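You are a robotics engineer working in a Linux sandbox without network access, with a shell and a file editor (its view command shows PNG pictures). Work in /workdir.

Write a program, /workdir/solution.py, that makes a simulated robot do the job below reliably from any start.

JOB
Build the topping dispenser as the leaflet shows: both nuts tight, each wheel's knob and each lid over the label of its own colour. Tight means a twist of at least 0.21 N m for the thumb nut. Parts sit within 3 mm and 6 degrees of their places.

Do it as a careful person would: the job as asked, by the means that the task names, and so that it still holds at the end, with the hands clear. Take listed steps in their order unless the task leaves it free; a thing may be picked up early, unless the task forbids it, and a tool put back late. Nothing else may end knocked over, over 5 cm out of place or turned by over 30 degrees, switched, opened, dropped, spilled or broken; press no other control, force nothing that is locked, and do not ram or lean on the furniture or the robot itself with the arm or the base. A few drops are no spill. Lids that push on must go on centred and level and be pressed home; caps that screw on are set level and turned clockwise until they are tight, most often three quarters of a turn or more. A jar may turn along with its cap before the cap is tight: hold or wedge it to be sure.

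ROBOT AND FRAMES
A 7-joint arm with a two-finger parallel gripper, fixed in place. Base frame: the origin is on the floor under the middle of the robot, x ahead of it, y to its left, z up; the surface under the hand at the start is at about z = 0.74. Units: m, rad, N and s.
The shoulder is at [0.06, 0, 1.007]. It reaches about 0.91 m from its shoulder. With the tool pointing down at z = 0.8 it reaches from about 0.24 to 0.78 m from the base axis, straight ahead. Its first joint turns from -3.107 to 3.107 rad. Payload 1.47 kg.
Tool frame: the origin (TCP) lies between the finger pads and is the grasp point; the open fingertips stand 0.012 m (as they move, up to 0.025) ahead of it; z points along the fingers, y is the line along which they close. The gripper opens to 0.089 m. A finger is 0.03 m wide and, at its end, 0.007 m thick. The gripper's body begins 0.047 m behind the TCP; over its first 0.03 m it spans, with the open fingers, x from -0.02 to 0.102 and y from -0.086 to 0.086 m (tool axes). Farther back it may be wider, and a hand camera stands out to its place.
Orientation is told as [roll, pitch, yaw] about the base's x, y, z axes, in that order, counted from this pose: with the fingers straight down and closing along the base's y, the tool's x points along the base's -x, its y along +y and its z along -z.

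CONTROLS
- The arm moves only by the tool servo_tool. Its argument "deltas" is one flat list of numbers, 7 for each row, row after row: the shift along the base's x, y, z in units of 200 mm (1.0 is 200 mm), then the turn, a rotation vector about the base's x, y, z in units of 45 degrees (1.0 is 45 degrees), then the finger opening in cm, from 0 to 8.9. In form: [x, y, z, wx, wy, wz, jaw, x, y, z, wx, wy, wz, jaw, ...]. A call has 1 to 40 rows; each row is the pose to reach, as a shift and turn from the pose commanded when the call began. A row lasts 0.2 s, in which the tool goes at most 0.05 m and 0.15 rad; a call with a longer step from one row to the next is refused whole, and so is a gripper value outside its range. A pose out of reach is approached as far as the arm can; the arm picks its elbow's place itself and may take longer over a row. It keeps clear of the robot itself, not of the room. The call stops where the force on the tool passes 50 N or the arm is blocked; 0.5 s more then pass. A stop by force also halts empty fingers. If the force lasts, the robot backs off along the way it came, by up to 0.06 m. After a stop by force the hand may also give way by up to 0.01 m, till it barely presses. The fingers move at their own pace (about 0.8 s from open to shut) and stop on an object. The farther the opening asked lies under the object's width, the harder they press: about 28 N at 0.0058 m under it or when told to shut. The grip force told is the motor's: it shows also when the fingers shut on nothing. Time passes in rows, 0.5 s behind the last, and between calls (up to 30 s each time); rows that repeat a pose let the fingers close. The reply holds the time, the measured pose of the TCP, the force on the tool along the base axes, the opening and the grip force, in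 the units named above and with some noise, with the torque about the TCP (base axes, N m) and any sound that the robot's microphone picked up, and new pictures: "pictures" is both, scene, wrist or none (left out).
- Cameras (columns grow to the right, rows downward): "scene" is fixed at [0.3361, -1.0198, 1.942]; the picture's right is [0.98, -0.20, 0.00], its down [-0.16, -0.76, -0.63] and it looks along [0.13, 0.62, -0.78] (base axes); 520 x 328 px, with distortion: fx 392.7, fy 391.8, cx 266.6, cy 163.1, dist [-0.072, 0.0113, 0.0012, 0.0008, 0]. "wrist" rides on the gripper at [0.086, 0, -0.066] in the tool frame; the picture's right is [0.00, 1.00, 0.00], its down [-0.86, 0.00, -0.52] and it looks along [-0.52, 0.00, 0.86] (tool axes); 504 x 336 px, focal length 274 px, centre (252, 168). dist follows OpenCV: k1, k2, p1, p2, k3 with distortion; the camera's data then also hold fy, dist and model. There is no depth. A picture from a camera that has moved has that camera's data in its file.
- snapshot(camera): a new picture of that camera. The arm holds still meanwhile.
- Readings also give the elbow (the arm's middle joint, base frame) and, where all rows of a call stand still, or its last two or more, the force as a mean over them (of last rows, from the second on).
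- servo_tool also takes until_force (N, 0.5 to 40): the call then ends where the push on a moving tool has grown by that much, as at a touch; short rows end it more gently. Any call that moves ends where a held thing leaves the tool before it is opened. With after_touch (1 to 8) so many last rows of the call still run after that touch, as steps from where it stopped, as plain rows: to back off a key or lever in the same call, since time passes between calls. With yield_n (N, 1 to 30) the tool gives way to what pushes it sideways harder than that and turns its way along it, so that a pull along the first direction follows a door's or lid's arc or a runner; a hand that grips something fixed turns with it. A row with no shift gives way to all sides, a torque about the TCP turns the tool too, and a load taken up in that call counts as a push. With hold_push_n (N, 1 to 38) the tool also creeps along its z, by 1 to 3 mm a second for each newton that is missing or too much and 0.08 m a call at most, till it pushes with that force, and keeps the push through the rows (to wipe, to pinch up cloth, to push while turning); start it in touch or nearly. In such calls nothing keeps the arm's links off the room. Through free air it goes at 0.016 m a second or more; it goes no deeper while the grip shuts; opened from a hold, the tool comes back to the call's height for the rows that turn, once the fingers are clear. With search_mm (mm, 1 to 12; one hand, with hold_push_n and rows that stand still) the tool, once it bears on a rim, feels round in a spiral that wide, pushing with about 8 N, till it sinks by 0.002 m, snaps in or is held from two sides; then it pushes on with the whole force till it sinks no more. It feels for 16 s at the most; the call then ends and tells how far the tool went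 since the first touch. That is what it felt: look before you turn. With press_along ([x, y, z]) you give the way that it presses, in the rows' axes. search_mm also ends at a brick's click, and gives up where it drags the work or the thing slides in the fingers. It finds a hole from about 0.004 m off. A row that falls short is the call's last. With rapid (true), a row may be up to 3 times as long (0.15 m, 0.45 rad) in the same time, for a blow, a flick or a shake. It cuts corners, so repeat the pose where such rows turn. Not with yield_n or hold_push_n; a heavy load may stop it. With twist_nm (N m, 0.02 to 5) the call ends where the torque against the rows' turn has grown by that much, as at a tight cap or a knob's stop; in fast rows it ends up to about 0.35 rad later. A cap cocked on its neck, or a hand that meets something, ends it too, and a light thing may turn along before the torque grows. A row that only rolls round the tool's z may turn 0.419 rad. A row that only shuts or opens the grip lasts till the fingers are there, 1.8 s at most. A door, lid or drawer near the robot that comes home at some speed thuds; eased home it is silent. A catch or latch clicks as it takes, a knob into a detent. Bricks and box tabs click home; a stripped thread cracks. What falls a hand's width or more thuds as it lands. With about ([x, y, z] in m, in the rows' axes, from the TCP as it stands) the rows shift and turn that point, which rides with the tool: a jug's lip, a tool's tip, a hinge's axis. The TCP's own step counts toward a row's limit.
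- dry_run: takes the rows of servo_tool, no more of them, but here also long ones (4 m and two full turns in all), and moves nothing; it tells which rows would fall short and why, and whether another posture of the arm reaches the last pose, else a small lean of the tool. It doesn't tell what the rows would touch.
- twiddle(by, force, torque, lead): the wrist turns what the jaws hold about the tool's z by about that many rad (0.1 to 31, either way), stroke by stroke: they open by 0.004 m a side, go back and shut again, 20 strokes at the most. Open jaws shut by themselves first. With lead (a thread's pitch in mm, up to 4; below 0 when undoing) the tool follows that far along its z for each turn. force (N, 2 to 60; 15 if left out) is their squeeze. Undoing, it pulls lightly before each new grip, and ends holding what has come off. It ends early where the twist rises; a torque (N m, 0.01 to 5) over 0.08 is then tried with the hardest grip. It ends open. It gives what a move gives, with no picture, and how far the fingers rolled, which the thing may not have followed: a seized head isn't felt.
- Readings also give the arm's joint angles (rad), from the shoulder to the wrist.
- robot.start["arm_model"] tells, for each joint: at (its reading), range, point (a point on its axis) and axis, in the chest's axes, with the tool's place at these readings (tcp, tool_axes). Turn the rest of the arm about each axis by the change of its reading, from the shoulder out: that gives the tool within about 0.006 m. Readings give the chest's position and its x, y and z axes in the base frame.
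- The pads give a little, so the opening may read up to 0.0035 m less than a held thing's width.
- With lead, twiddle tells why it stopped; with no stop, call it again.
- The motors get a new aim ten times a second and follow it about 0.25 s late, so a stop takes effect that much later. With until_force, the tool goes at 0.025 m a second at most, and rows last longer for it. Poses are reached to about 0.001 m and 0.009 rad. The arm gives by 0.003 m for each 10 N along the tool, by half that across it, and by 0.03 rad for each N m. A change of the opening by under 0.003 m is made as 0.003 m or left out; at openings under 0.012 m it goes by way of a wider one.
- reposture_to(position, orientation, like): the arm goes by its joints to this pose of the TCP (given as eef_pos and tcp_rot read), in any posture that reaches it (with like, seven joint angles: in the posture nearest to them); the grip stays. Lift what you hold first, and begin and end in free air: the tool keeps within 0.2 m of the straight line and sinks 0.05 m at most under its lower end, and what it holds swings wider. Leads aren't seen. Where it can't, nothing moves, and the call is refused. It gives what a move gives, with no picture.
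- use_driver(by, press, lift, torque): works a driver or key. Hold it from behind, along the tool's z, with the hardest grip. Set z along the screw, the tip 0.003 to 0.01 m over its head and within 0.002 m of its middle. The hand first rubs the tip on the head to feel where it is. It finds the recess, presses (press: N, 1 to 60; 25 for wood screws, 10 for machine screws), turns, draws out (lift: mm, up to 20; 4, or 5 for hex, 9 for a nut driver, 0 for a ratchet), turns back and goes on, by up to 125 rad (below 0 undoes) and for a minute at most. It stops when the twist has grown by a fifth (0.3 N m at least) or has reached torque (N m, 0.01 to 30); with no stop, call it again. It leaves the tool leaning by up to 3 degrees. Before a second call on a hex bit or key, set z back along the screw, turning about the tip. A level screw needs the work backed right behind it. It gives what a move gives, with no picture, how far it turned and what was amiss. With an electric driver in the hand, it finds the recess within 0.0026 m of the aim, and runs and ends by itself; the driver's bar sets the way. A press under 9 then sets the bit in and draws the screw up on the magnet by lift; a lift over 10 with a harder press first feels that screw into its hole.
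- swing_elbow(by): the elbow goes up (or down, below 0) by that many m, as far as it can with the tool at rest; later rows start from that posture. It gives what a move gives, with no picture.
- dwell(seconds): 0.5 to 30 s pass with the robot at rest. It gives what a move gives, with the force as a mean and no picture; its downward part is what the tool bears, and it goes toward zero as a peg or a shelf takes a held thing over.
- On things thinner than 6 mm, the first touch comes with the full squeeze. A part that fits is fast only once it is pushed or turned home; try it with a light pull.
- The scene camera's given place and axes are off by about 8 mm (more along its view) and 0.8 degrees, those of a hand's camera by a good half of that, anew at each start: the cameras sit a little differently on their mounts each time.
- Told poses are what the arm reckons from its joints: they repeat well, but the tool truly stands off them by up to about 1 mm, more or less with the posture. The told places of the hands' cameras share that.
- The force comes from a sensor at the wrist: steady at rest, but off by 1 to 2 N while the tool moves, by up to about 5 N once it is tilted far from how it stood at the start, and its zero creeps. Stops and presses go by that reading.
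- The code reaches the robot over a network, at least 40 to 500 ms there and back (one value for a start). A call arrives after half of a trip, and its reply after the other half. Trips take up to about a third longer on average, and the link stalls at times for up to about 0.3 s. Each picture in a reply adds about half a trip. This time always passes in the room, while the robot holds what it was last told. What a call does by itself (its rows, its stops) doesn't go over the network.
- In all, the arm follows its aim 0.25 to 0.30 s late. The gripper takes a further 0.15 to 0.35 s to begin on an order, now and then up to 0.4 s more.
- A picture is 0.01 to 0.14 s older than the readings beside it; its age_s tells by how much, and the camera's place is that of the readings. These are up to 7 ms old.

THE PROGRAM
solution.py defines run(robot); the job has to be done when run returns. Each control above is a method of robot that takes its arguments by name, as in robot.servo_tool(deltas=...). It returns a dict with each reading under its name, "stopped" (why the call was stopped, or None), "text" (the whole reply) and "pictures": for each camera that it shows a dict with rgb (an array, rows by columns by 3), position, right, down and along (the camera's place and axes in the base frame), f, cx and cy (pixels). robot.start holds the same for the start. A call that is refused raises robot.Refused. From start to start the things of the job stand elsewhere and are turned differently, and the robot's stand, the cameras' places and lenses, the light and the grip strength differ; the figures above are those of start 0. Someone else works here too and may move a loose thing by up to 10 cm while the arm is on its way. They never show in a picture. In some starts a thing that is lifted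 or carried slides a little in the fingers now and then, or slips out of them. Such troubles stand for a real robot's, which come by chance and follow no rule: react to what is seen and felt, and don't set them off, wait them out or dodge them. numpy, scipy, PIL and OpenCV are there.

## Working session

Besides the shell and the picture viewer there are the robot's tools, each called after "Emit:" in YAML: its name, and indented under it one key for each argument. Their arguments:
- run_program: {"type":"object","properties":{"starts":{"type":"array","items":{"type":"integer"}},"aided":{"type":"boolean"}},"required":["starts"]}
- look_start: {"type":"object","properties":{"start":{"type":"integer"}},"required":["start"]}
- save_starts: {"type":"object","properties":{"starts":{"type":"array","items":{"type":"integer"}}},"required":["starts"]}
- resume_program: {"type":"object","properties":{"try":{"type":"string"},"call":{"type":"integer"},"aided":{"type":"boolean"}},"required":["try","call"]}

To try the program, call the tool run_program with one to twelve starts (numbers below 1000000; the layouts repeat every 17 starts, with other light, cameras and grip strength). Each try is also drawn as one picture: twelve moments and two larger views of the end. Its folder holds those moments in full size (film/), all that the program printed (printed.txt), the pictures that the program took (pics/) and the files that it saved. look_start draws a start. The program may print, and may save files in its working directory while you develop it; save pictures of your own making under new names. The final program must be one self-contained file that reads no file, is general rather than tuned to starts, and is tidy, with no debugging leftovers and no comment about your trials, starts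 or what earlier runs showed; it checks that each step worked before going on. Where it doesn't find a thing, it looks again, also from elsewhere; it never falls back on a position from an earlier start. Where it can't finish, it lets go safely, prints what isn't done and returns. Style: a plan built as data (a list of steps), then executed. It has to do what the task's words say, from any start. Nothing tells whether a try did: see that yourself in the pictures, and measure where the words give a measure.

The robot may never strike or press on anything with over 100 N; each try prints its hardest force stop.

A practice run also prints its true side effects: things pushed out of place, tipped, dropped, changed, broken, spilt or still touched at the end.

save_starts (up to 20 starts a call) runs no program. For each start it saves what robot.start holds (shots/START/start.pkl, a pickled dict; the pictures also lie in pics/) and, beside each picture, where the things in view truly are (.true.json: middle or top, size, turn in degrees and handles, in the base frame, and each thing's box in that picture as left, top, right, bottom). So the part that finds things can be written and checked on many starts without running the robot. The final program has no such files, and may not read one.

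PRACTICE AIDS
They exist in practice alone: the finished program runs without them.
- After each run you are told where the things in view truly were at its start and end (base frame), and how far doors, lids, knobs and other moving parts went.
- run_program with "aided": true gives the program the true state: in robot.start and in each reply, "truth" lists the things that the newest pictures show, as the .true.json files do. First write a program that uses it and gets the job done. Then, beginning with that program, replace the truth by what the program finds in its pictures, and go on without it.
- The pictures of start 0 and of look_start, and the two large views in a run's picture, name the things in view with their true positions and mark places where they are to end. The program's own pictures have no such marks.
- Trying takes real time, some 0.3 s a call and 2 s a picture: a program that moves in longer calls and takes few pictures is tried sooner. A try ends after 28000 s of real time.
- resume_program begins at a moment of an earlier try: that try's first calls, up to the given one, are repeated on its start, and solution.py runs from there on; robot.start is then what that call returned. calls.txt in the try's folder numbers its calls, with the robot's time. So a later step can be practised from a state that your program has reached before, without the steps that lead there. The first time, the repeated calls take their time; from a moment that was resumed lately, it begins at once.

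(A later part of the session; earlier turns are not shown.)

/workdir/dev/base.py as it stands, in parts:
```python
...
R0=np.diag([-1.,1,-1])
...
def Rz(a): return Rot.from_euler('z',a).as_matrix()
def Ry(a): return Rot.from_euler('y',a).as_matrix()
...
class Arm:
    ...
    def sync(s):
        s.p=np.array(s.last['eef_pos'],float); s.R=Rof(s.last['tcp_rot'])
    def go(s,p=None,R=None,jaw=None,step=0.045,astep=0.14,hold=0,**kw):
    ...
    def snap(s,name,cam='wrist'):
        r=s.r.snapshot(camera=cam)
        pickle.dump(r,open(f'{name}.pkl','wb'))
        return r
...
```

Emit:
run_program:
  starts: [0]
  aided: true

```text
start 0: the program ran to its end; ended at 23 s after 25 calls; force stops 0; side effects: none; picture: runs/003_start0/film.png
truly, at the start (base frame, m): dispenser stand middle [0.502, -0.001, 0.801], turned -80.0 degrees; crumb tray middle [0.544, -0.352, 0.748], turned -80.0 degrees; tray grate middle [0.654, -0.372, 0.749], turned -63.0 degrees; bridge plate middle [0.387, -0.041, 0.756], turned -79.0 degrees; chute middle [0.308, 0.403, 0.77], turned -67.0 degrees; purple paddle wheel middle [0.553, -0.56, 0.757], turned 179.0 degrees; purple hopper lid middle [0.639, 0.061, 0.752], turned -55.0 degrees; chute middle [0.616, 0.294, 0.77], turned 116.0 degrees; orange paddle wheel middle [0.44, -0.467, 0.757], turned -76.0 degrees; hopper middle [0.344, 0.203, 0.789], turned -2.0 degrees; orange hopper lid middle [0.718, 0.437, 0.752], turned -143.0 degrees; chute middle [0.326, 0.293, 0.77], turned 4.0 degrees; green paddle wheel middle [0.438, -0.32, 0.757], turned -27.0 degrees; hopper middle [0.489, 0.229, 0.789], turned -86.0 degrees; green hopper lid middle [0.415, 0.345, 0.752], turned -79.0 degrees; thumb nut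 middle [0.668, -0.027, 0.748], turned 158.0 degrees
truly, at the end (base frame, m): dispenser stand middle [0.502, -0.001, 0.801], turned -80.0 degrees; crumb tray middle [0.544, -0.352, 0.748], turned -80.0 degrees; tray grate middle [0.654, -0.372, 0.749], turned -63.0 degrees; bridge plate middle [0.387, -0.041, 0.756], turned -79.0 degrees; chute middle [0.308, 0.403, 0.77], turned -67.0 degrees; purple paddle wheel middle [0.553, -0.56, 0.757], turned 179.0 degrees; hopper middle [0.521, 0.353, 0.789], turned 9.0 degrees; purple hopper lid middle [0.639, 0.061, 0.752], turned -55.0 degrees; chute middle [0.616, 0.294, 0.77], turned 116.0 degrees; orange paddle wheel middle [0.44, -0.467, 0.757], turned -76.0 degrees; hopper middle [0.344, 0.203, 0.789], turned -2.0 degrees; orange hopper lid middle [0.718, 0.437, 0.752], turned -143.0 degrees; chute middle [0.326, 0.293, 0.77], turned 4.0 degrees; green paddle wheel middle [0.438, -0.32, 0.757], turned -27.0 degrees; hopper middle [0.489, 0.229, 0.789], turned -86.0 degrees; green hopper lid middle [0.415, 0.345, 0.752], turned -79.0 degrees
ut the tool's z of: [0.524, -5.585]
chest position: [0.0002, -0.0, 1.0071]
chest axes: [[1.0, 0.0001, 0.0], [-0.0001, 1.0, 0.0], [0.0, 0.0, 1.0]]
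taken
short 0.04522693087173928 time_s: 16.4
eef_pos: [0.7469, 0.2169, 0.9285]
tcp_rot: [-0.005, -0.496, 0.223]
contact_force: [-0.3, -0.3, -0.3]
torque: [0.06, -0.06, 0.02]
opening: 0.0887
gripper_force: 0.0
joint angles: [-1.979, -1.182, 1.709, 1.449, 1.412, 1.052, 2.602]
elbow: [0.2162, 0.2313, 1.111]
joints allow a turn about the tool's z of: [0.349, -5.76]
chest position: [0.0002, 0.0001, 1.0071]
chest axes: [[1.0, 0.0001, 0.0], [-0.0001, 1.0, 0.0], [0.0, 0.0, 1.0]]
taken
short 0.04494602204053126 time_s: 17.8
eef_pos: [0.704, 0.2069, 0.8555]
tcp_rot: [-0.003, -0.497, 0.223]
contact_force: [-0.4, -0.2, -0.5]
torque: [0.03, -0.06, 0.01]
opening: 0.0887
gripper_force: 0.0
joint angles: [-1.836, -1.225, 1.765, 1.702, 1.555, 0.932, 2.461]
elbow: [0.1832, 0.2559, 1.0972]
joints allow a turn about the tool's z of: [0.524, -5.585]
chest position: [0.0002, -0.0, 1.0071]
chest axes: [[1.0, 0.0, 0.0], [0.0, 1.0, 0.0], [0.0, 0.0, 1.0]]
taken
short 0.04522993445707403 time_s: 19.2
eef_pos: [0.726, 0.11, 0.8553]
tcp_rot: [-0.002, -0.496, 0.223]
contact_force: [-0.1, -0.2, -0.6]
torque: [0.05, -0.04, 0.03]
opening: 0.0887
gripper_force: 0.1
joint angles: [-2.011, -1.185, 1.785, 1.709, 1.592, 0.97, 2.264]
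elbow: [0.2239, 0.227, 1.1069]
joints allow a turn about the tool's z of: [0.698, -5.236]
chest position: [0.0002, -0.0, 1.0071]
chest axes: [[1.0, 0.0, 0.0], [0.0, 1.0, 0.0], [0.0, 0.0, 1.0]]
taken
short 0.0445147465544958 time_s: 20.7
eef_pos: [0.7477, 0.012, 0.8559]
tcp_rot: [-0.002, -0.496, 0.223]
contact_force: [-0.3, -0.3, -0.4]
torque: [0.04, -0.06, 0.02]
opening: 0.0887
gripper_force: 0.0
joint angles: [-2.229, -1.189, 1.794, 1.641, 1.623, 1.04, 2.117]
elbow: [0.2691, 0.1871, 1.1049]
joints allow a turn about the tool's z of: [0.873, -5.236]
chest position: [0.0002, -0.0, 1.0071]
chest axes: [[1.0, -0.0001, 0.0], [0.0001, 1.0, 0.0], [0.0, 0.0, 1.0]]
taken
short 0.046100171807431554 time_s: 22.9
eef_pos: [0.7695, -0.0836, 0.8565]
tcp_rot: [-0.004, -0.496, 0.221]
contact_force: [-0.2, -0.3, -0.7]
torque: [0.06, -0.06, 0.02]
opening: 0.0887
gripper_force: 0.0
joint angles: [-2.485, -1.206, 1.827, 1.489, 1.628, 1.105, 2.025]
elbow: [0.312, 0.13, 1.099]
joints allow a turn about the tool's z of: [0.873, -5.061]
chest position: [0.0002, -0.0, 1.0071]
chest axes: [[1.0, 0.0, 0.0], [0.0, 1.0, 0.0], [0.0, 0.0, 1.0]]
taken
```

```bash
cd /workdir; ls runs/003_start0 runs/003_start0/*/; head -c 2500 runs/003_start0/printed.txt; cat runs/003_start0/calls.txt | cut -c1-200 | head
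```

```text
runs/003_start0:
calls.txt
film
film.png
leaf0.pkl
leaf1.pkl
leaf10.pkl
leaf11.pkl
leaf2.pkl
leaf3.pkl
leaf4.pkl
leaf5.pkl
leaf6.pkl
leaf7.pkl
leaf8.pkl
leaf9.pkl
pics
printed.txt
solution.py

runs/003_start0/film/:
00_0s.png
01_0s.png
02_6s.png
03_6s.png
04_12s.png
05_12s.png
06_18s.png
07_18s.png
08_23s.png
09_23s.png
10_23s.png
11_23s.png

runs/003_start0/pics/:
000_scene.json
000_scene.png
000_wrist.json
000_wrist.png
003_wrist.json
003_wrist.png
006_wrist.json
006_wrist.png
008_wrist.json
008_wrist.png
010_wrist.json
010_wrist.png
013_wrist.json
013_wrist.png
015_wrist.json
015_wrist.png
017_wrist.json
017_wrist.png
019_wrist.json
019_wrist.png
022_wrist.json
022_wrist.png
024_wrist.json
024_wrist.png
026_wrist.json
026_wrist.png
029_wrist.json
029_wrist.png
[ 0.22037175 -0.97541596  0.        ] [0.50037885 0.11304855 0.85839445] [-0.83729164 -0.18916589  0.51299022] 0.3028910543825447
taken
taken
taken
short 0.04587671654882204 time_s: 9.5
eef_pos: [0.8577, -0.0639, 1.0063]
tcp_rot: [-0.005, -0.494, 0.222]
contact_force: [-0.3, -0.3, -0.5]
torque: [0.04, -0.07, 0.01]
opening: 0.0887
gripper_force: 0.1
joint angles: [-3.063, -1.222, 1.874, 0.405, 1.405, 1.346, 2.601]
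elbow: [0.344, -0.028, 1.092]
out of reach, approached as far as the arm can: row 2 (row 2: joint 1 at its end (1 is at the shoulder); short by 0.012 m and 0.0 rad)
joints allow a turn about the tool's z of: [0.349, -5.585]
chest position: [0.0002, -0.0, 1.0071]
chest axes: [[1.0, 0.0, 0.0], [0.0, 1.0, 0.0], [0.0, 0.0, 1.0]]
taken
short 0.045028381452091655 time_s: 11.8
eef_pos: [0.8124, -0.075, 0.9287]
tcp_rot: [-0.005, -0.492, 0.223]
contact_force: [0.0, 0.1, -0.6]
torque: [0.0, -0.04, 0.0]
opening: 0.0887
gripper_force: 0.0
joint angles: [-2.625, -1.178, 1.798, 1.19, 1.506, 1.199, 2.222]
elbow: [0.325, 0.092, 1.1081]
joints allow a turn about the tool's z of: [0.698, -5.236]
chest position: [0.0002, -0.0, 1.0071]
chest axes: [[1.0, 0.0, 0.0], [0.0, 1.0, 0.0], [0.0, 0.0, 1.0]]
taken
short 0.04521048790161901 time_s: 13.3
eef_pos: [0.7901, 0.0223, 0.929]
tcp_rot: [-0.005, -0.494, 0.223]
contact_force: [-0.2, -0.1, -0.6]
torque: [0.03, -0.06, 0.02]
opening: 0.0887
gripper_force: 0.0
joint angles: [-2.351, -1.15, 1.756, 1.377, 1.482, 1.133, 2.295]
elbow: [0.288, 0.1571, 1.1181]
joints allow a turn about the tool's z of: [0.698, -5.411]
chest position: [0.0002, 0.0001, 1.0071]
chest axes: [[1.0, 0.0001, 0.0], [-0.0001, 1.0, 0.0], [0.0, 0.0, 1.0]]
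taken
short 0.04518104378911008 time_s: 14.9
eef_pos: [0.7687, 0.1196, 0.9279]
tcp_rot: [-0.003, -0.496, 0.223]
contact_force: [-0.2, -0.2, -0.5]
torque: [0.04, -0.05, 0.02]
opening: 0.0887
gripper_force: 0.1
joint angles: [-2.138, -1.155, 1.728, 1.457, 1.454, 1.08, 2.426]
elbow: [0.249, 0.2009, 1.1179]
joints allow a turn about the tool's z of: [0.524, -5.585]
chest position: [0.0002, -0.0, 1.0071]
chest axes: [[1.0, 0.0001, 0.0], [-0.0001, 1.0, 0.0], [0.0, 0.0, 1.0]]
taken
short 0.04522693087173928 time_s: 16.4
eef_pos: [0.7469, 0.2169, 0.9285]
tcp_rot: [-0.005, -0.496, 0.223]
contact_force: [-0.3, -0.3, -0.3]
torque: [0.06, -0.06, 0.02]
opening: 0.0887
gripper_force: 0.0
joint angles: [-1.979, -1.182, 1.709, 1.449, 1.412, 1.052, 2.602]
elbow: [0.2162, 0.2313, 1.111]
joints allow a turn about the tool's z1 1.2 s servo_tool
2 3.8 s servo_tool
3 3.9 s snapshot
4 6.0 s servo_tool
5 6.1 s snapshot
6 7.6 s servo_tool
7 7.7 s snapshot
8 9.5 s servo_tool
9 9.6 s snapshot
10 11.8 s servo_tool
```

View /workdir/runs/003_start0/film.png

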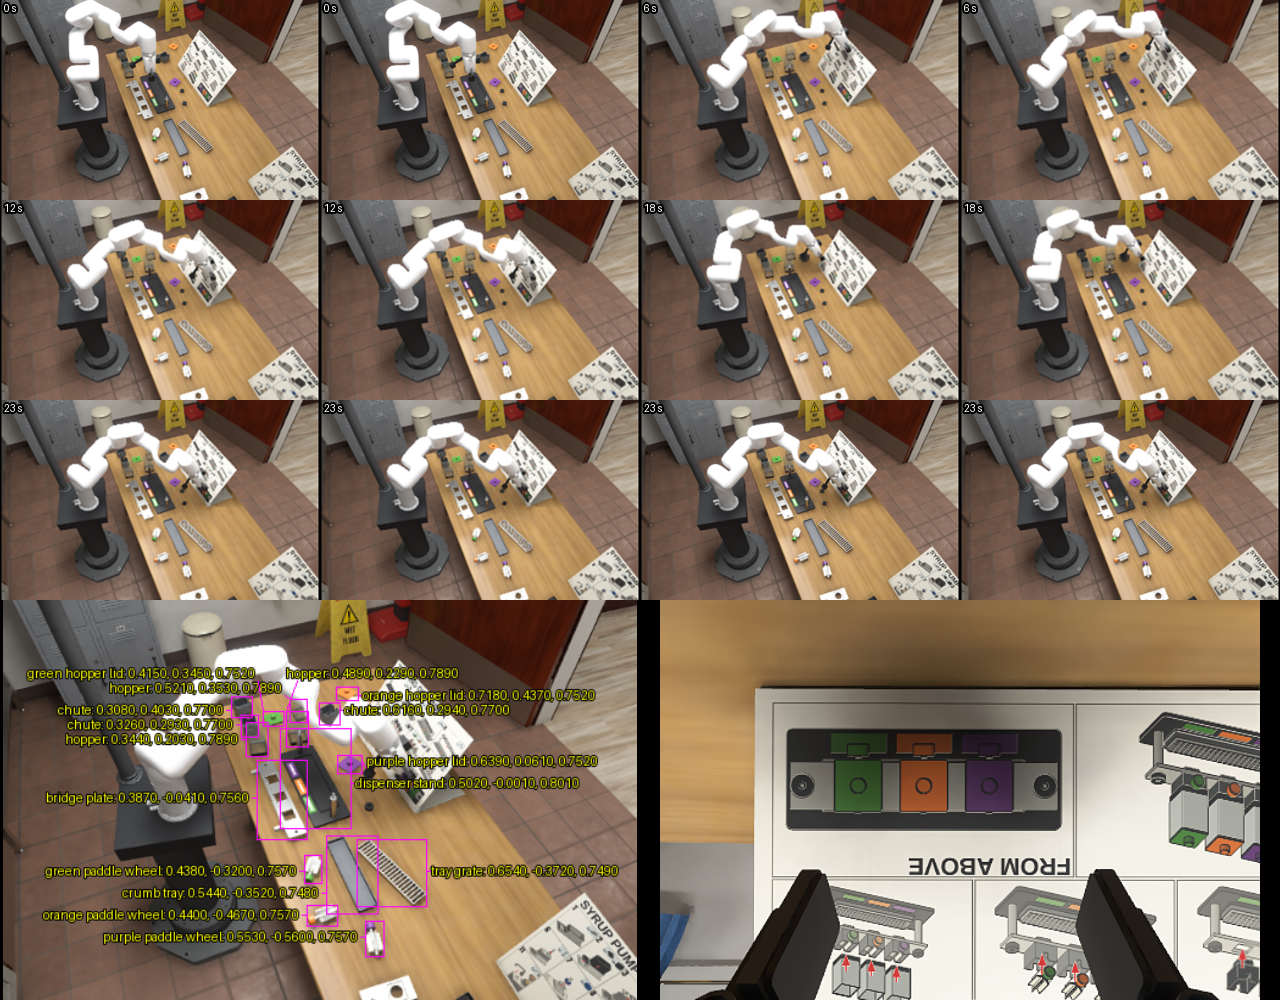

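```bash
cd /workdir; python3 -c "
from PIL import Image
import pickle
ims=[Image.fromarray(pickle.load(open(f'runs/003_start0/leaf{k}.pkl','rb'))['pictures']['wrist']['rgb']).rotate(180) for k in range(12)]
for r,ks in enumerate([(0,1,2,3),(7,6,5,4),(8,9,10,11)]):
    W=Image.new('RGB',(504*4,336*4))
    for j,k in enumerate(ks): W.paste(ims[k].resize((1008,672),Image.LANCZOS),(1008*(j%2),672*(j//2)))
    W.save(f'v/leaf{r}.png')
"
```

```text
(no output)
```

View /workdir/v/leaf0.png

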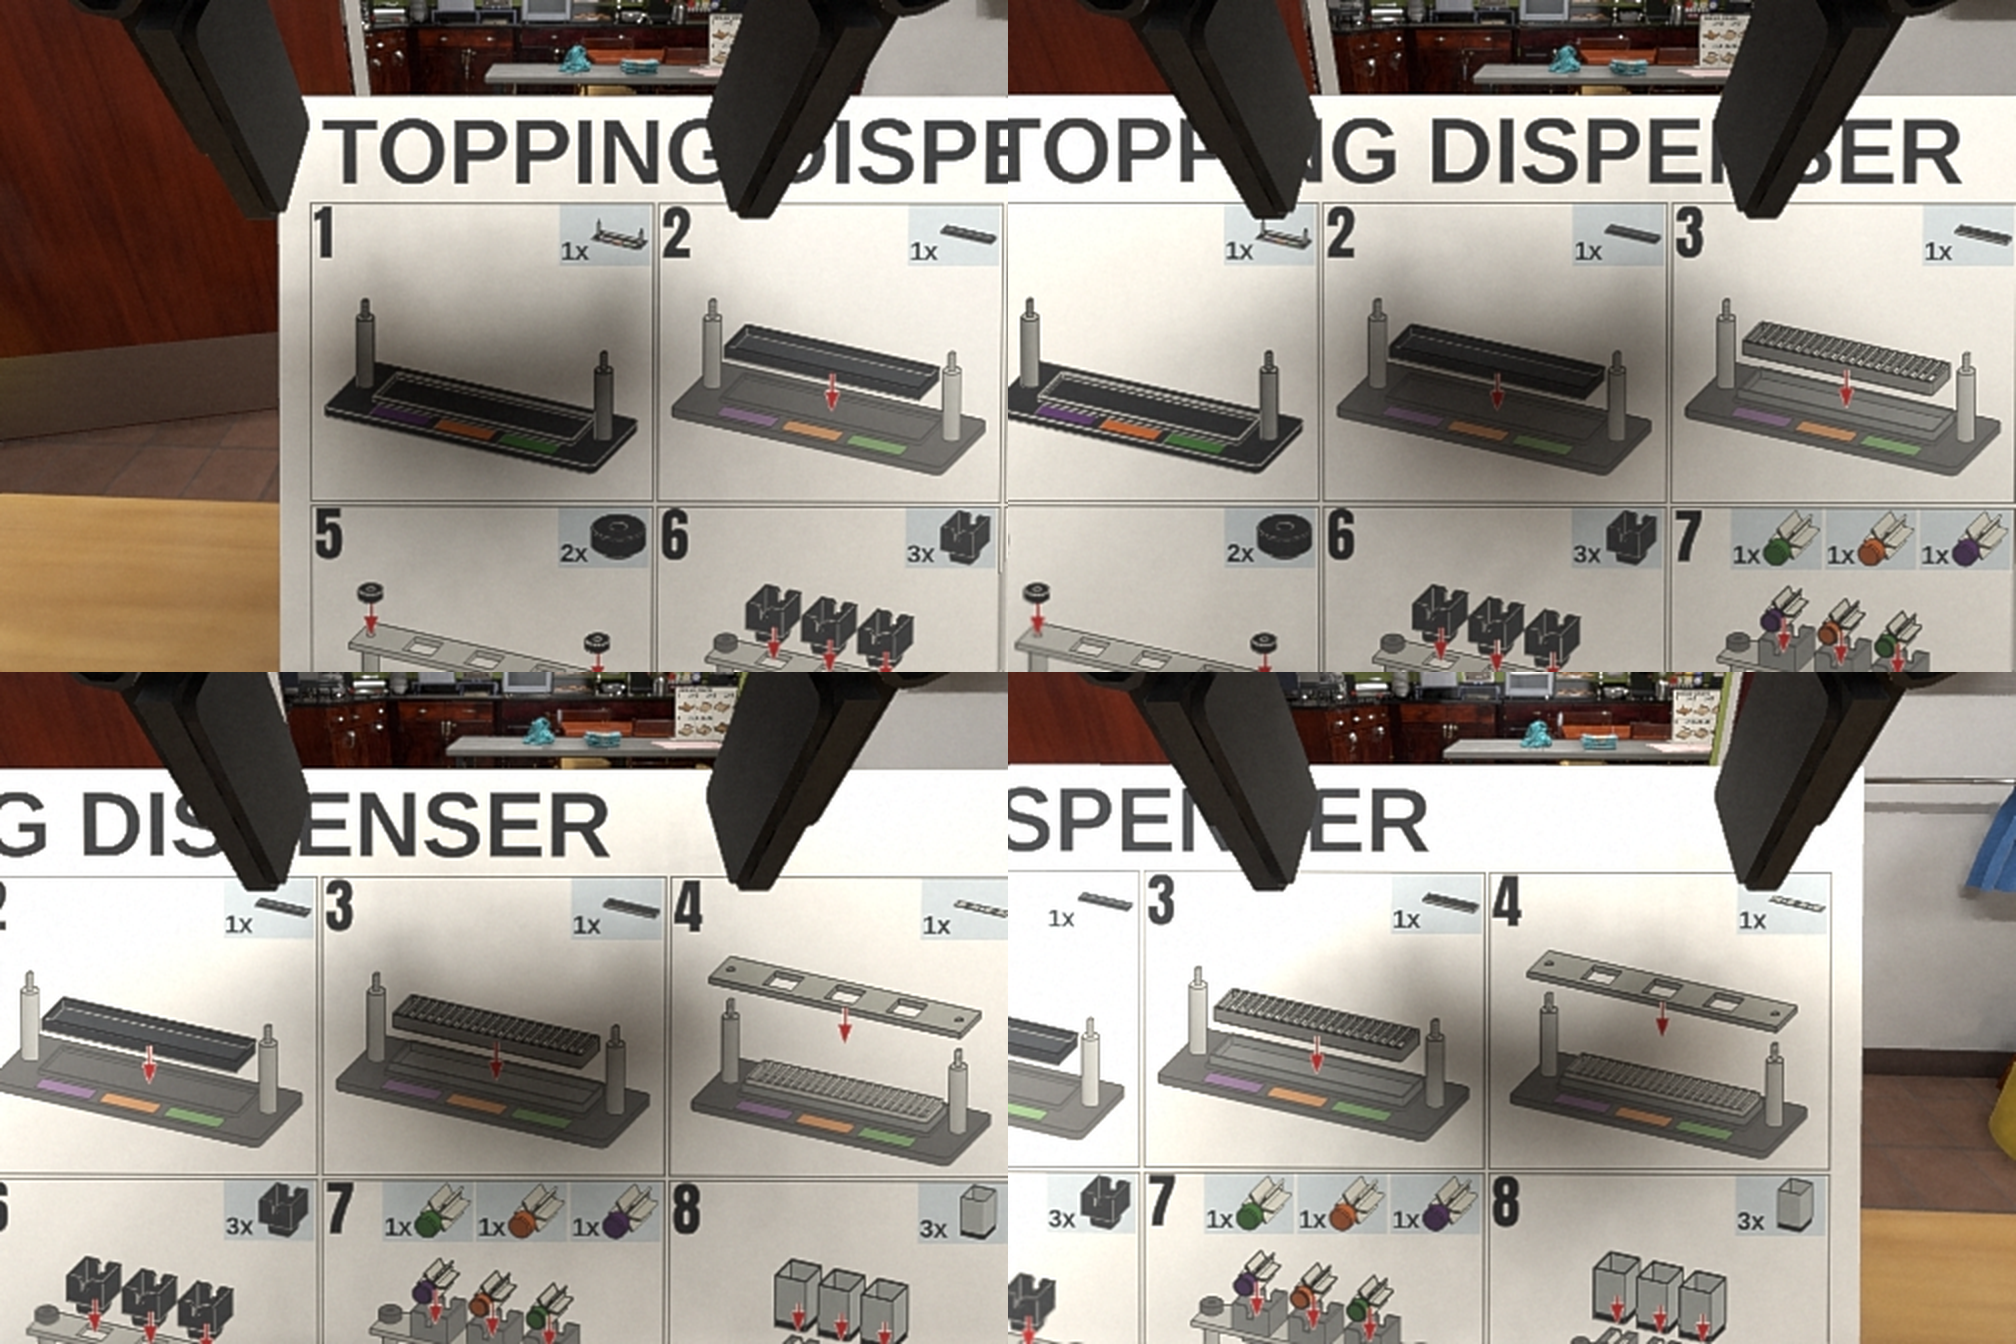

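View /workdir/v/leaf1.png

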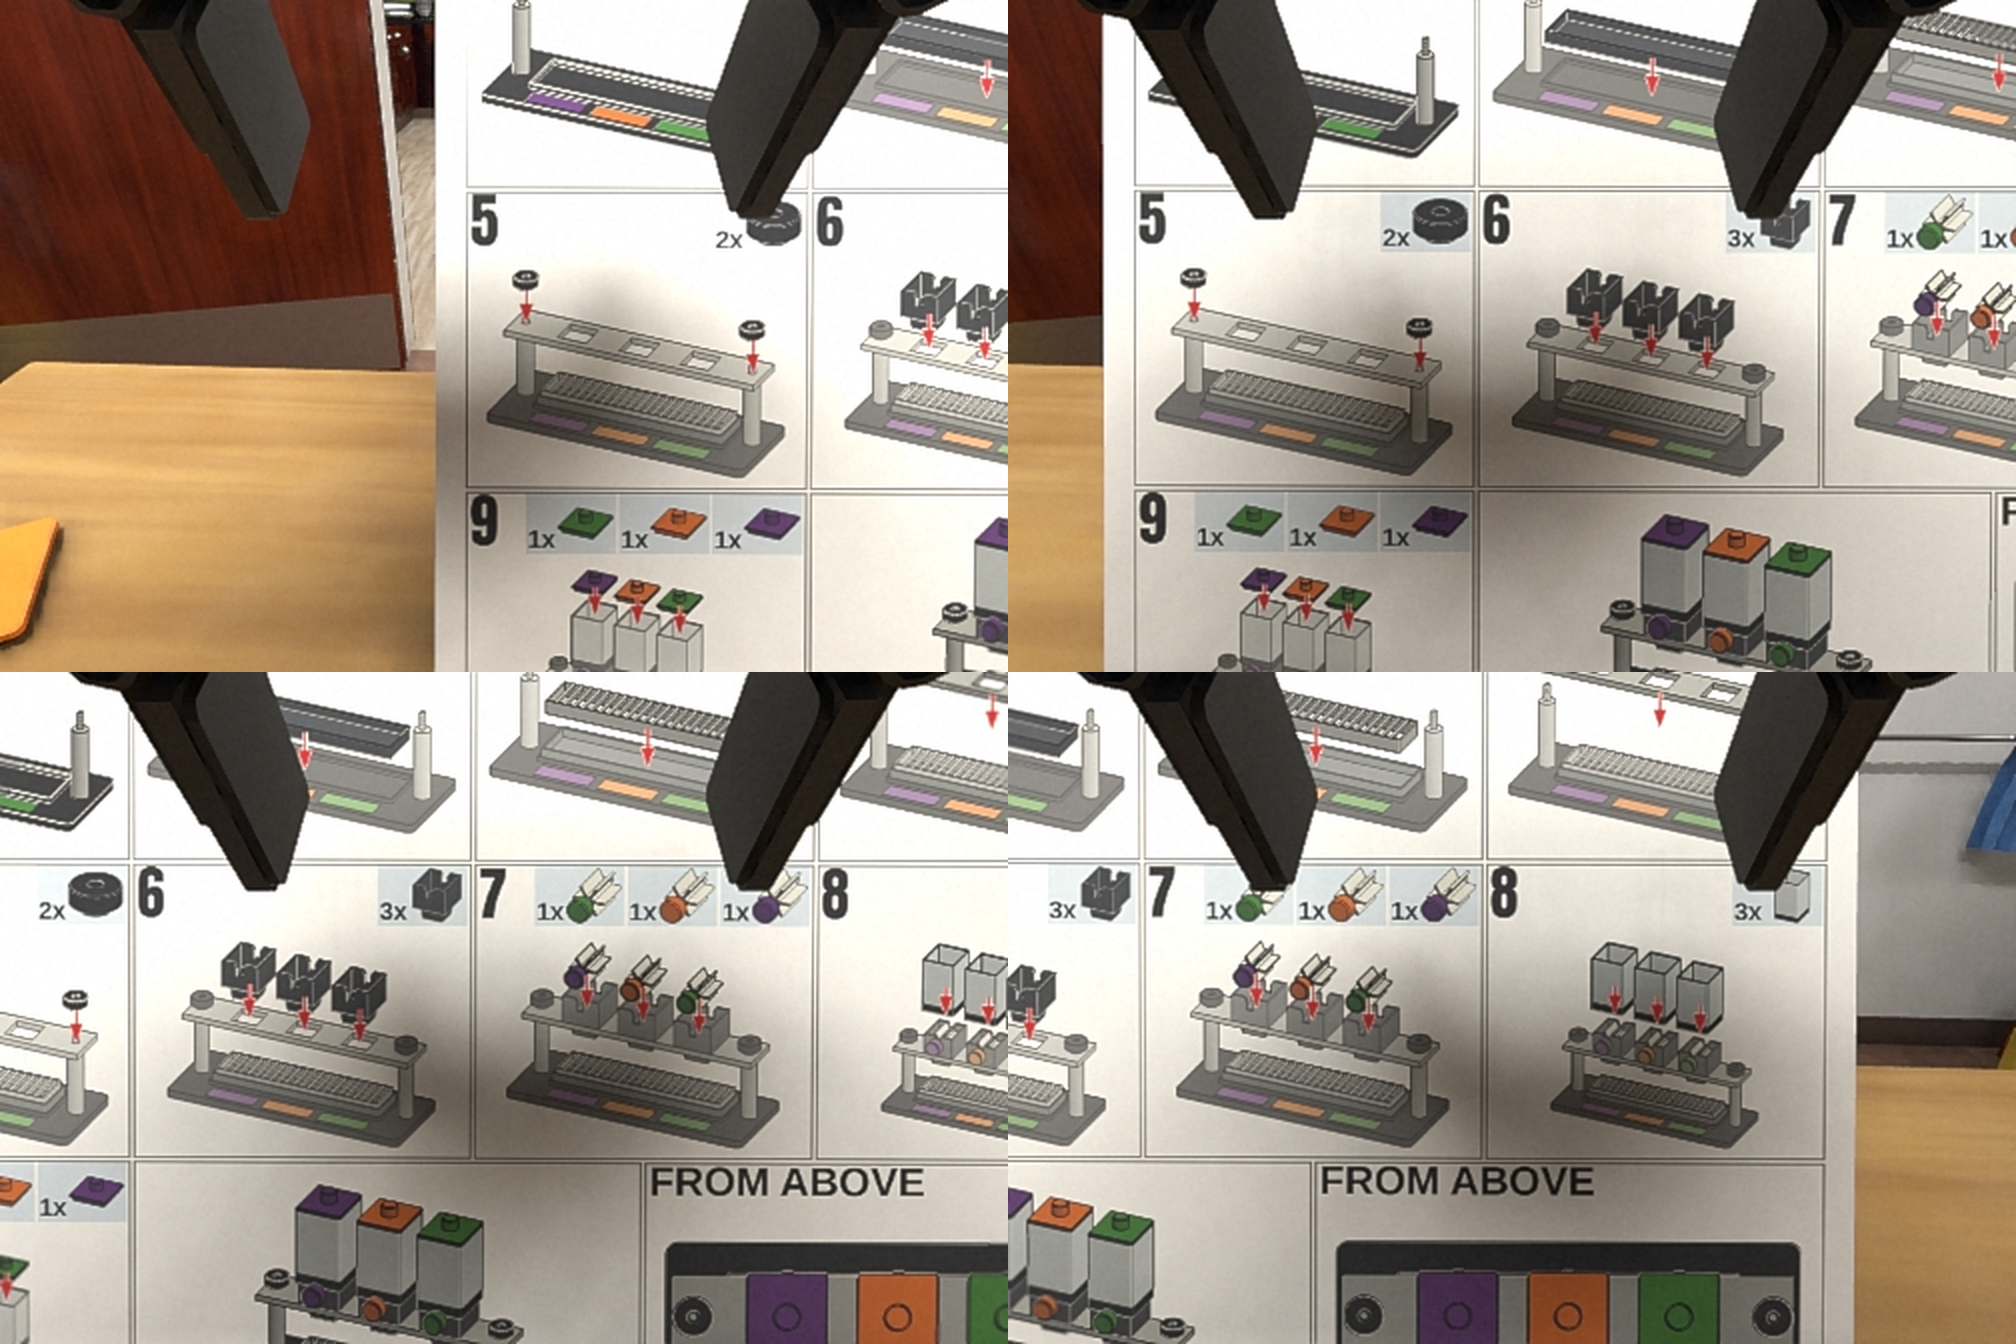

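View /workdir/v/leaf2.png

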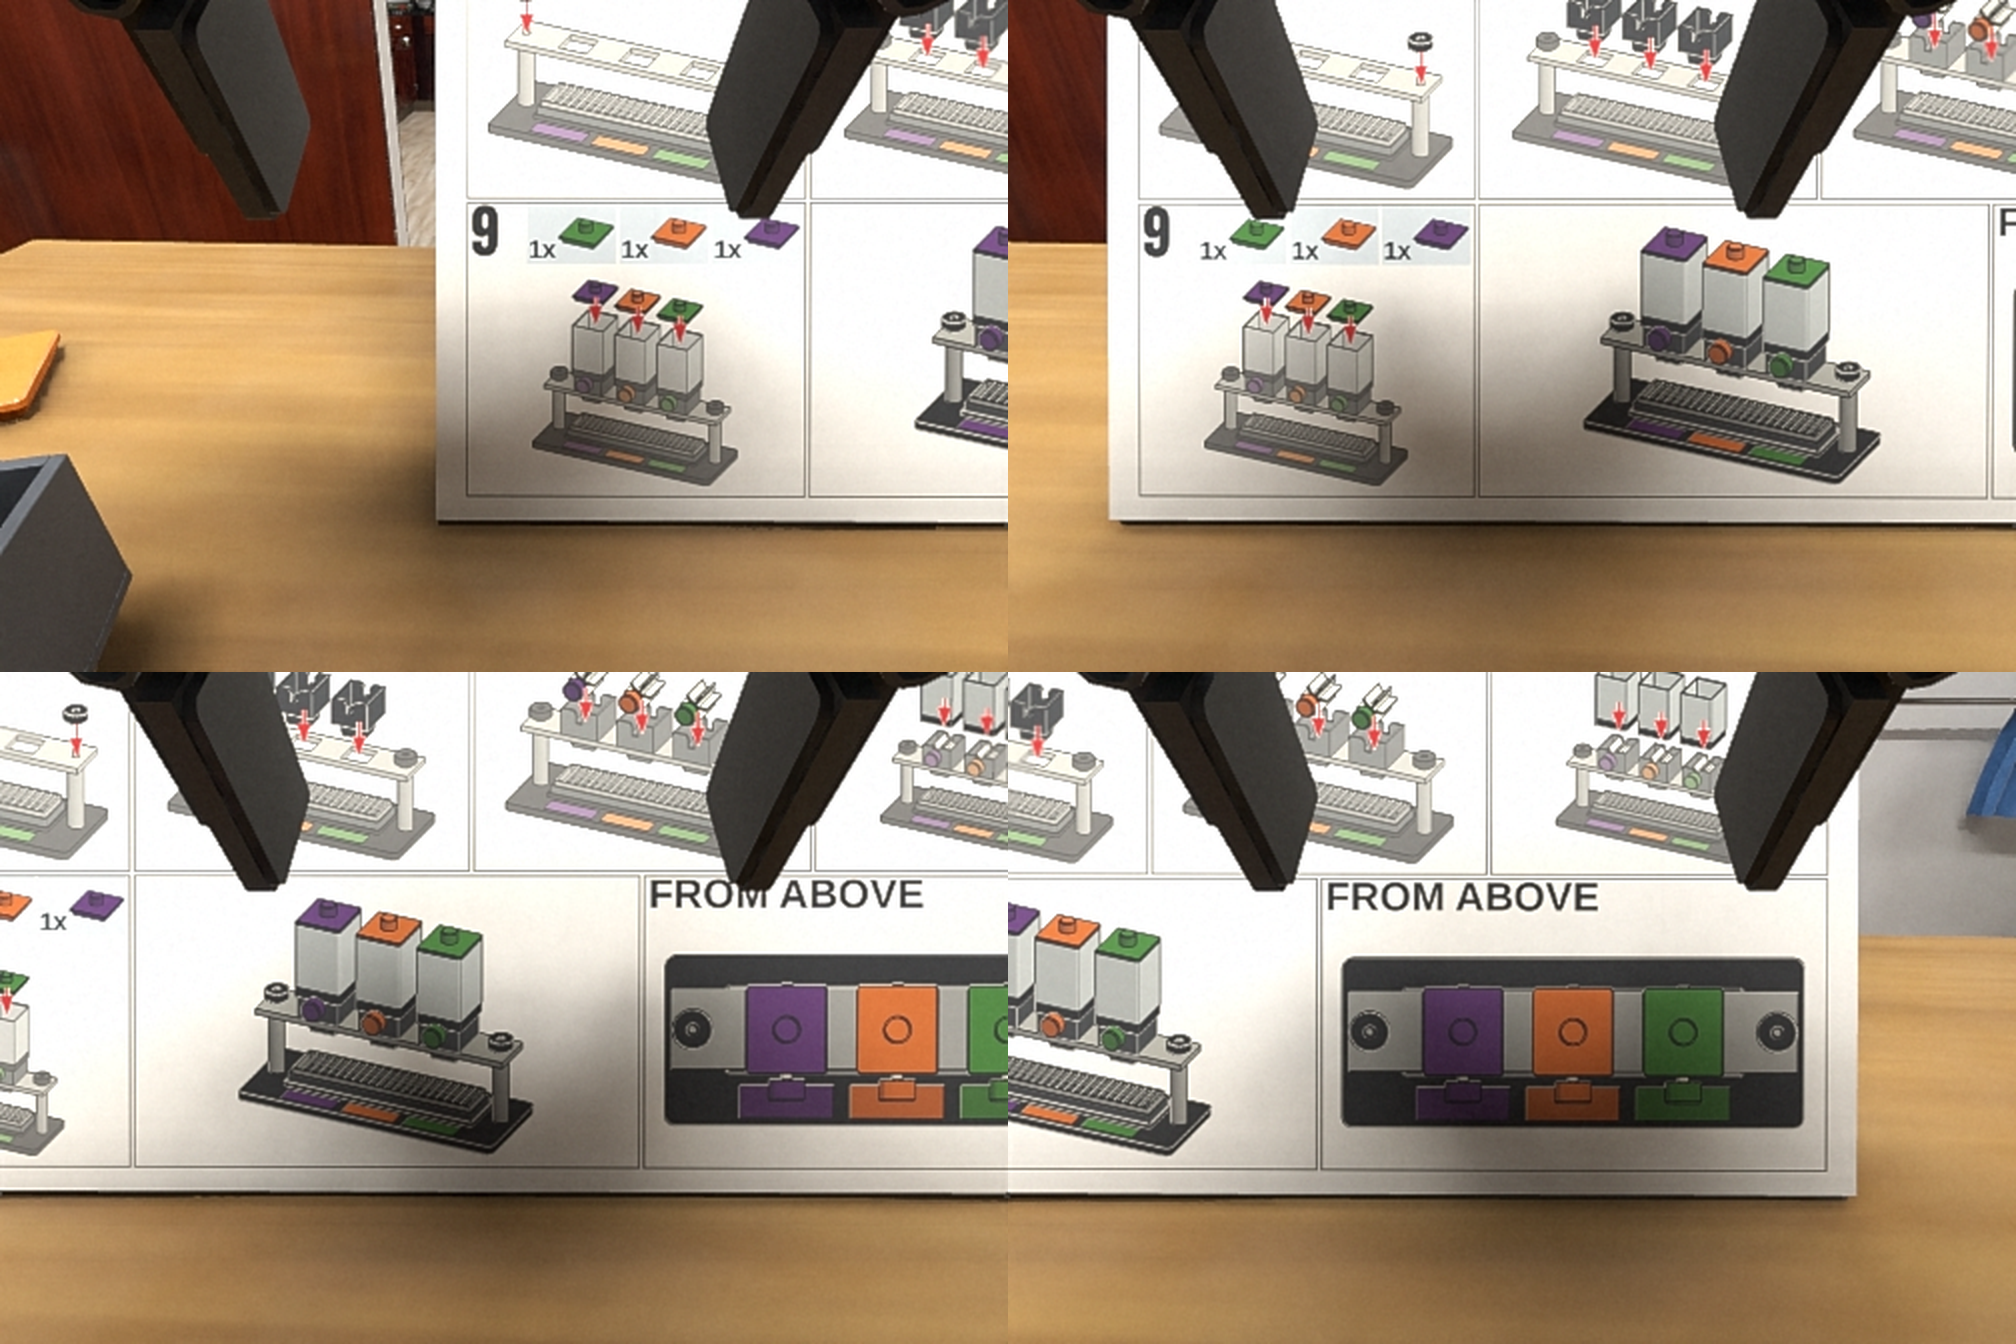

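```bash
cd /workdir; cat >> dev/base.py <<'E'
def wrap(a): return (a+np.pi)%(2*np.pi)-np.pi
def bearing(p): return np.arctan2(p[1],p[0]-.06)
def tool(yaw,tilt=0): return Rz(yaw)@Ry(tilt)@R0
class Arm2(Arm):
    def init(s):
        p=s.p.copy(); p[2]=1.08; s.go(p); b=bearing(p)
        s.yaw=b+np.pi/2; s.tilt=0
        s.last=s.r.reposture_to(position=list(p),orientation=[0,0,float(wrap(s.yaw))],like=[b,-.2,0,1.9,0,1.44,np.pi/2]); print(s.last['text'])
        s.sync()
    def path(s,p,yaw,tilt=0,jaw=None,**kw):
        p=np.array(p,float)
        if jaw is not None: s.jaw=jaw
        b=bearing(p); yaw=b+np.pi-np.clip(wrap(b+np.pi-yaw),-3.0,3.0)
        n=max(1,int(np.ceil(max(np.linalg.norm(p-s.p)/.045,np.hypot(yaw-s.yaw,tilt-s.tilt)/.14))))
        P=[(s.p+(p-s.p)*i/n,tool(s.yaw+(yaw-s.yaw)*i/n,s.tilt+(tilt-s.tilt)*i/n)) for i in range(1,n+1)]
        for k in range(0,n,20):
            rows=[]
            for q,R in P[k:k+20]: rows+=list((q-s.p)/.2)+list(Rot.from_matrix(R@s.R.T).as_rotvec()/(np.pi/4))+[s.jaw]
            s.last=s.r.servo_tool(deltas=[float(x) for x in rows],**kw)
            s.p,s.R=q,R
            if s.last['stopped'] or np.linalg.norm(np.array(s.last['eef_pos'])-q)>.003:
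                print('SHORT',q,s.last['text']); s.sync()
        s.yaw,s.tilt=yaw,tilt
        return s.last
    def view(s,c,yaw,tilt,d,name,up=None):
        R=tool(yaw,tilt); al=R@np.array([-.5162,0,.8565]); dn=R@np.array([-.8565,0,-.5162])
        al=al-0.1*dn; al/=np.linalg.norm(al)
        p=np.array(c)-al*d-R@np.array([.086,0,-.066])
        if up:
            s.path([s.p[0],s.p[1],max(up,s.p[2])],s.yaw,s.tilt); s.path([p[0],p[1],max(up,p[2])],yaw,tilt)
        s.path(p,yaw,tilt)
        r=s.snap(name); print(name,p.round(3),r['joint angles'])
E
cat > dev/t2.py <<'E'
def run(robot):
    a=Arm2(robot); a.init()
    D=np.radians
    # tilt>0 : camera looks more straight down
    T=dict(stand=([.502,-.001,.76],[(10,.3,.3),(100,.3,.3),(190,.3,.3),(280,.3,.3),(330,0,.3),(45,-.3,.3)]),
      standA=([.48,.12,.8],[(100,.2,.2),(30,-.4,.22),(280,-.2,.2)]),
      standB=([.525,-.13,.8],[(280,.2,.2),(30,-.4,.22),(100,-.2,.2)]),
      chute=([.616,.294,.775],[(26,.5,.17),(116,0,.2),(206,.3,.17),(296,-.1,.2),(70,-.4,.22)]),
      chuteB=([.308,.403,.775],[(23,.5,.17),(113,-.3,.17),(203,-.5,.17),(293,-.5,.17),(250,-.1,.17)]),
      hop=([.521,.353,.79],[(9,.5,.19),(99,0,.21),(189,-.3,.19),(279,-.4,.19),(230,0,.19)]),
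      lid=([.718,.437,.75],[(37,.5,.15),(127,0,.17),(80,-.4,.25),(307,-.3,.15)]),
      nut=([.668,-.027,.75],[(280,.5,.15),(100,-.2,.15),(280,-.4,.15)]),
      bridge=([.387,-.041,.76],[(101,.5,.25),(191,.3,.27),(281,-.2,.25)]),
      bridgeB=([.41,-.16,.76],[(101,.5,.16),(101,-.4,.16),(30,-.4,.22)]),
      wheel=([.553,-.56,.757],[(359,.5,.15),(89,-.3,.15),(269,-.4,.15),(179,.2,.15),(10,-.5,.15),(45,-.2,.15)]),
      tray=([.544,-.352,.75],[(10,.5,.2),(100,-.2,.2),(280,0,.2)]),
      grate=([.654,-.372,.75],[(27,.5,.18),(117,-.2,.2),(297,0,.2)]),
      trayB=([.60,-.44,.75],[(100,.3,.16),(100,-.4,.16),(10,-.4,.16)]),
      )
    for k,(c,V) in T.items():
        for i,(y,t,d) in enumerate(V):
            a.view(c,D(y),t,d,f'{k}{i}',up=.95)
E
cat dev/base.py dev/t2.py > solution.py
```

```text
(no output)
```

Emit:
run_program:
  starts: [0]
  aided: true

```text
start 0: the program crashed; ended at 8 s after 6 calls; force stops 0; side effects: none; picture: runs/004_start0/film.png
truly, at the start (base frame, m): dispenser stand middle [0.502, -0.001, 0.801], turned -80.0 degrees; crumb tray middle [0.544, -0.352, 0.748], turned -80.0 degrees; tray grate middle [0.654, -0.372, 0.749], turned -63.0 degrees; bridge plate middle [0.387, -0.041, 0.756], turned -79.0 degrees; chute middle [0.308, 0.403, 0.77], turned -67.0 degrees; purple paddle wheel middle [0.553, -0.56, 0.757], turned 179.0 degrees; purple hopper lid middle [0.639, 0.061, 0.752], turned -55.0 degrees; chute middle [0.616, 0.294, 0.77], turned 116.0 degrees; orange paddle wheel middle [0.44, -0.467, 0.757], turned -76.0 degrees; hopper middle [0.344, 0.203, 0.789], turned -2.0 degrees; orange hopper lid middle [0.718, 0.437, 0.752], turned -143.0 degrees; chute middle [0.326, 0.293, 0.77], turned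 4.0 degrees; green paddle wheel middle [0.438, -0.32, 0.757], turned -27.0 degrees; hopper middle [0.489, 0.229, 0.789], turned -86.0 degrees; green hopper lid middle [0.415, 0.345, 0.752], turned -79.0 degrees; thumb nut middle [0.668, -0.027, 0.748], turned 158.0 degrees
truly, at the end (base frame, m): dispenser stand middle [0.502, -0.001, 0.801], turned -80.0 degrees; crumb tray middle [0.544, -0.352, 0.748], turned -80.0 degrees; tray grate middle [0.654, -0.372, 0.749], turned -63.0 degrees; bridge plate middle [0.387, -0.041, 0.756], turned -79.0 degrees; chute middle [0.308, 0.403, 0.77], turned -67.0 degrees; purple paddle wheel middle [0.553, -0.56, 0.757], turned 179.0 degrees; hopper middle [0.521, 0.353, 0.789], turned 9.0 degrees; purple hopper lid middle [0.639, 0.061, 0.752], turned -55.0 degrees; chute middle [0.616, 0.294, 0.77], turned 116.0 degrees; orange paddle wheel middle [0.44, -0.467, 0.757], turned -76.0 degrees; hopper middle [0.344, 0.203, 0.789], turned -2.0 degrees; orange hopper lid middle [0.718, 0.437, 0.752], turned -143.0 degrees; chute middle [0.326, 0.293, 0.77], turned 4.0 degrees; green paddle wheel middle [0.438, -0.32, 0.757], turned -27.0 degrees; hopper middle [0.489, 0.229, 0.789], turned -86.0 degrees; green hopper lid middle [0.415, 0.345, 0.752], turned -79.0 degrees
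time_s: 3.7
eef_pos: [0.4585, -0.0662, 1.0802]
tcp_rot: [0.002, 0.002, 1.411]
contact_force: [0.0, 0.0, -0.1]
torque: [-0.01, 0.01, 0.0]
opening: 0.0887
gripper_force: 0.1
joint angles: [-0.225, -0.251, 0.054, 1.979, 0.01, 1.415, 1.557]
elbow: [0.0389, 0.008, 1.304]
chest position: [0.0002, -0.0, 1.0071]
chest axes: [[1.0, 0.0, 0.0], [0.0, 1.0, 0.0], [0.0, 0.0, 1.0]]
Traceback (most recent call last):
  File "solution.py", line 97, in run
    a.view(c,D(y),t,d,f'{k}{i}',up=.95)
    ~~~~~~^^^^^^^^^^^^^^^^^^^^^^^^^^^^^
  File "solution.py", line 75, in view
    r=s.snap(name); print(name,p.round(3),r['joint angles'])
                                          ~^^^^^^^^^^^^^^^^
KeyError: 'joint angles'
```

```bash
cd /workdir; sed -i "s/r\['joint angles'\])/s.last['joint angles'])/; s/pickle.dump(r,open/r['last']=s.last; pickle.dump(r,open/" dev/base.py; cat dev/base.py dev/t2.py > solution.py; python3 -c "
import pickle
r=pickle.load(open('runs/004_start0/stand0.pkl','rb')); print({k:v for k,v in r.items() if k!='pictures'}.keys(), r['text']); print({k:v for k,v in r['pictures']['wrist'].items() if k!='rgb'}); print(r['truth'] if 'truth' in r else None)" | cut -c1-900
```

```text
dict_keys(['stopped', 'text', 'taken', 'truth']) taken
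{'position': array([ 0.4585, -0.0078,  1.056 ]), 'right': array([-0.1725,  0.985 , -0.0023]), 'down': array([0.9563, 0.168 , 0.2396]), 'along': array([ 0.2364,  0.039 , -0.9709]), 'f': 274.3, 'cx': 252.0, 'cy': 168.0, 'age_s': 0.037}
[{'name': 'dispenser stand', 'centre': [0.502, -0.001, 0.801], 'size': [0.336, 0.124, 0.122], 'yaw': -80.0, 'tilt': 0, 'foot_top_z': [0.74, 0.862]}, {'name': 'crumb tray', 'centre': [0.544, -0.352, 0.748], 'size': [0.242, 0.058, 0.016], 'yaw': -80.0, 'tilt': 0, 'foot_top_z': [0.74, 0.756]}, {'name': 'tray grate', 'centre': [0.654, -0.372, 0.749], 'size': [0.235, 0.051, 0.018], 'yaw': -63.0, 'tilt': 0, 'foot_top_z': [0.74, 0.758]}, {'name': 'bridge plate', 'centre': [0.387, -0.041, 0.756], 'size': [0.326, 0.058, 0.008], 'yaw': -79.0, 'tilt': 0, 'foot_top_z': [0.752, 0.76]}, {'name': 'chute', 'centre': [0.308, 0.403, 0.77], 'size': [0.052, 0.058, 0.06], 'yaw': -67.0, 'tilt': 0, 'foot_top_z': [0.74, 0.8]}, {'name': 'purple paddle wheel', 'centre': [0.553, -0.56, 0.757], 'size': [0.038, 0.086, 0.034], 'yaw': 179.0, 'tilt': 0, 'foot_top_z': [0.74, 0.774]}, {'name': 'hopper', 'centre': [0.521,
```

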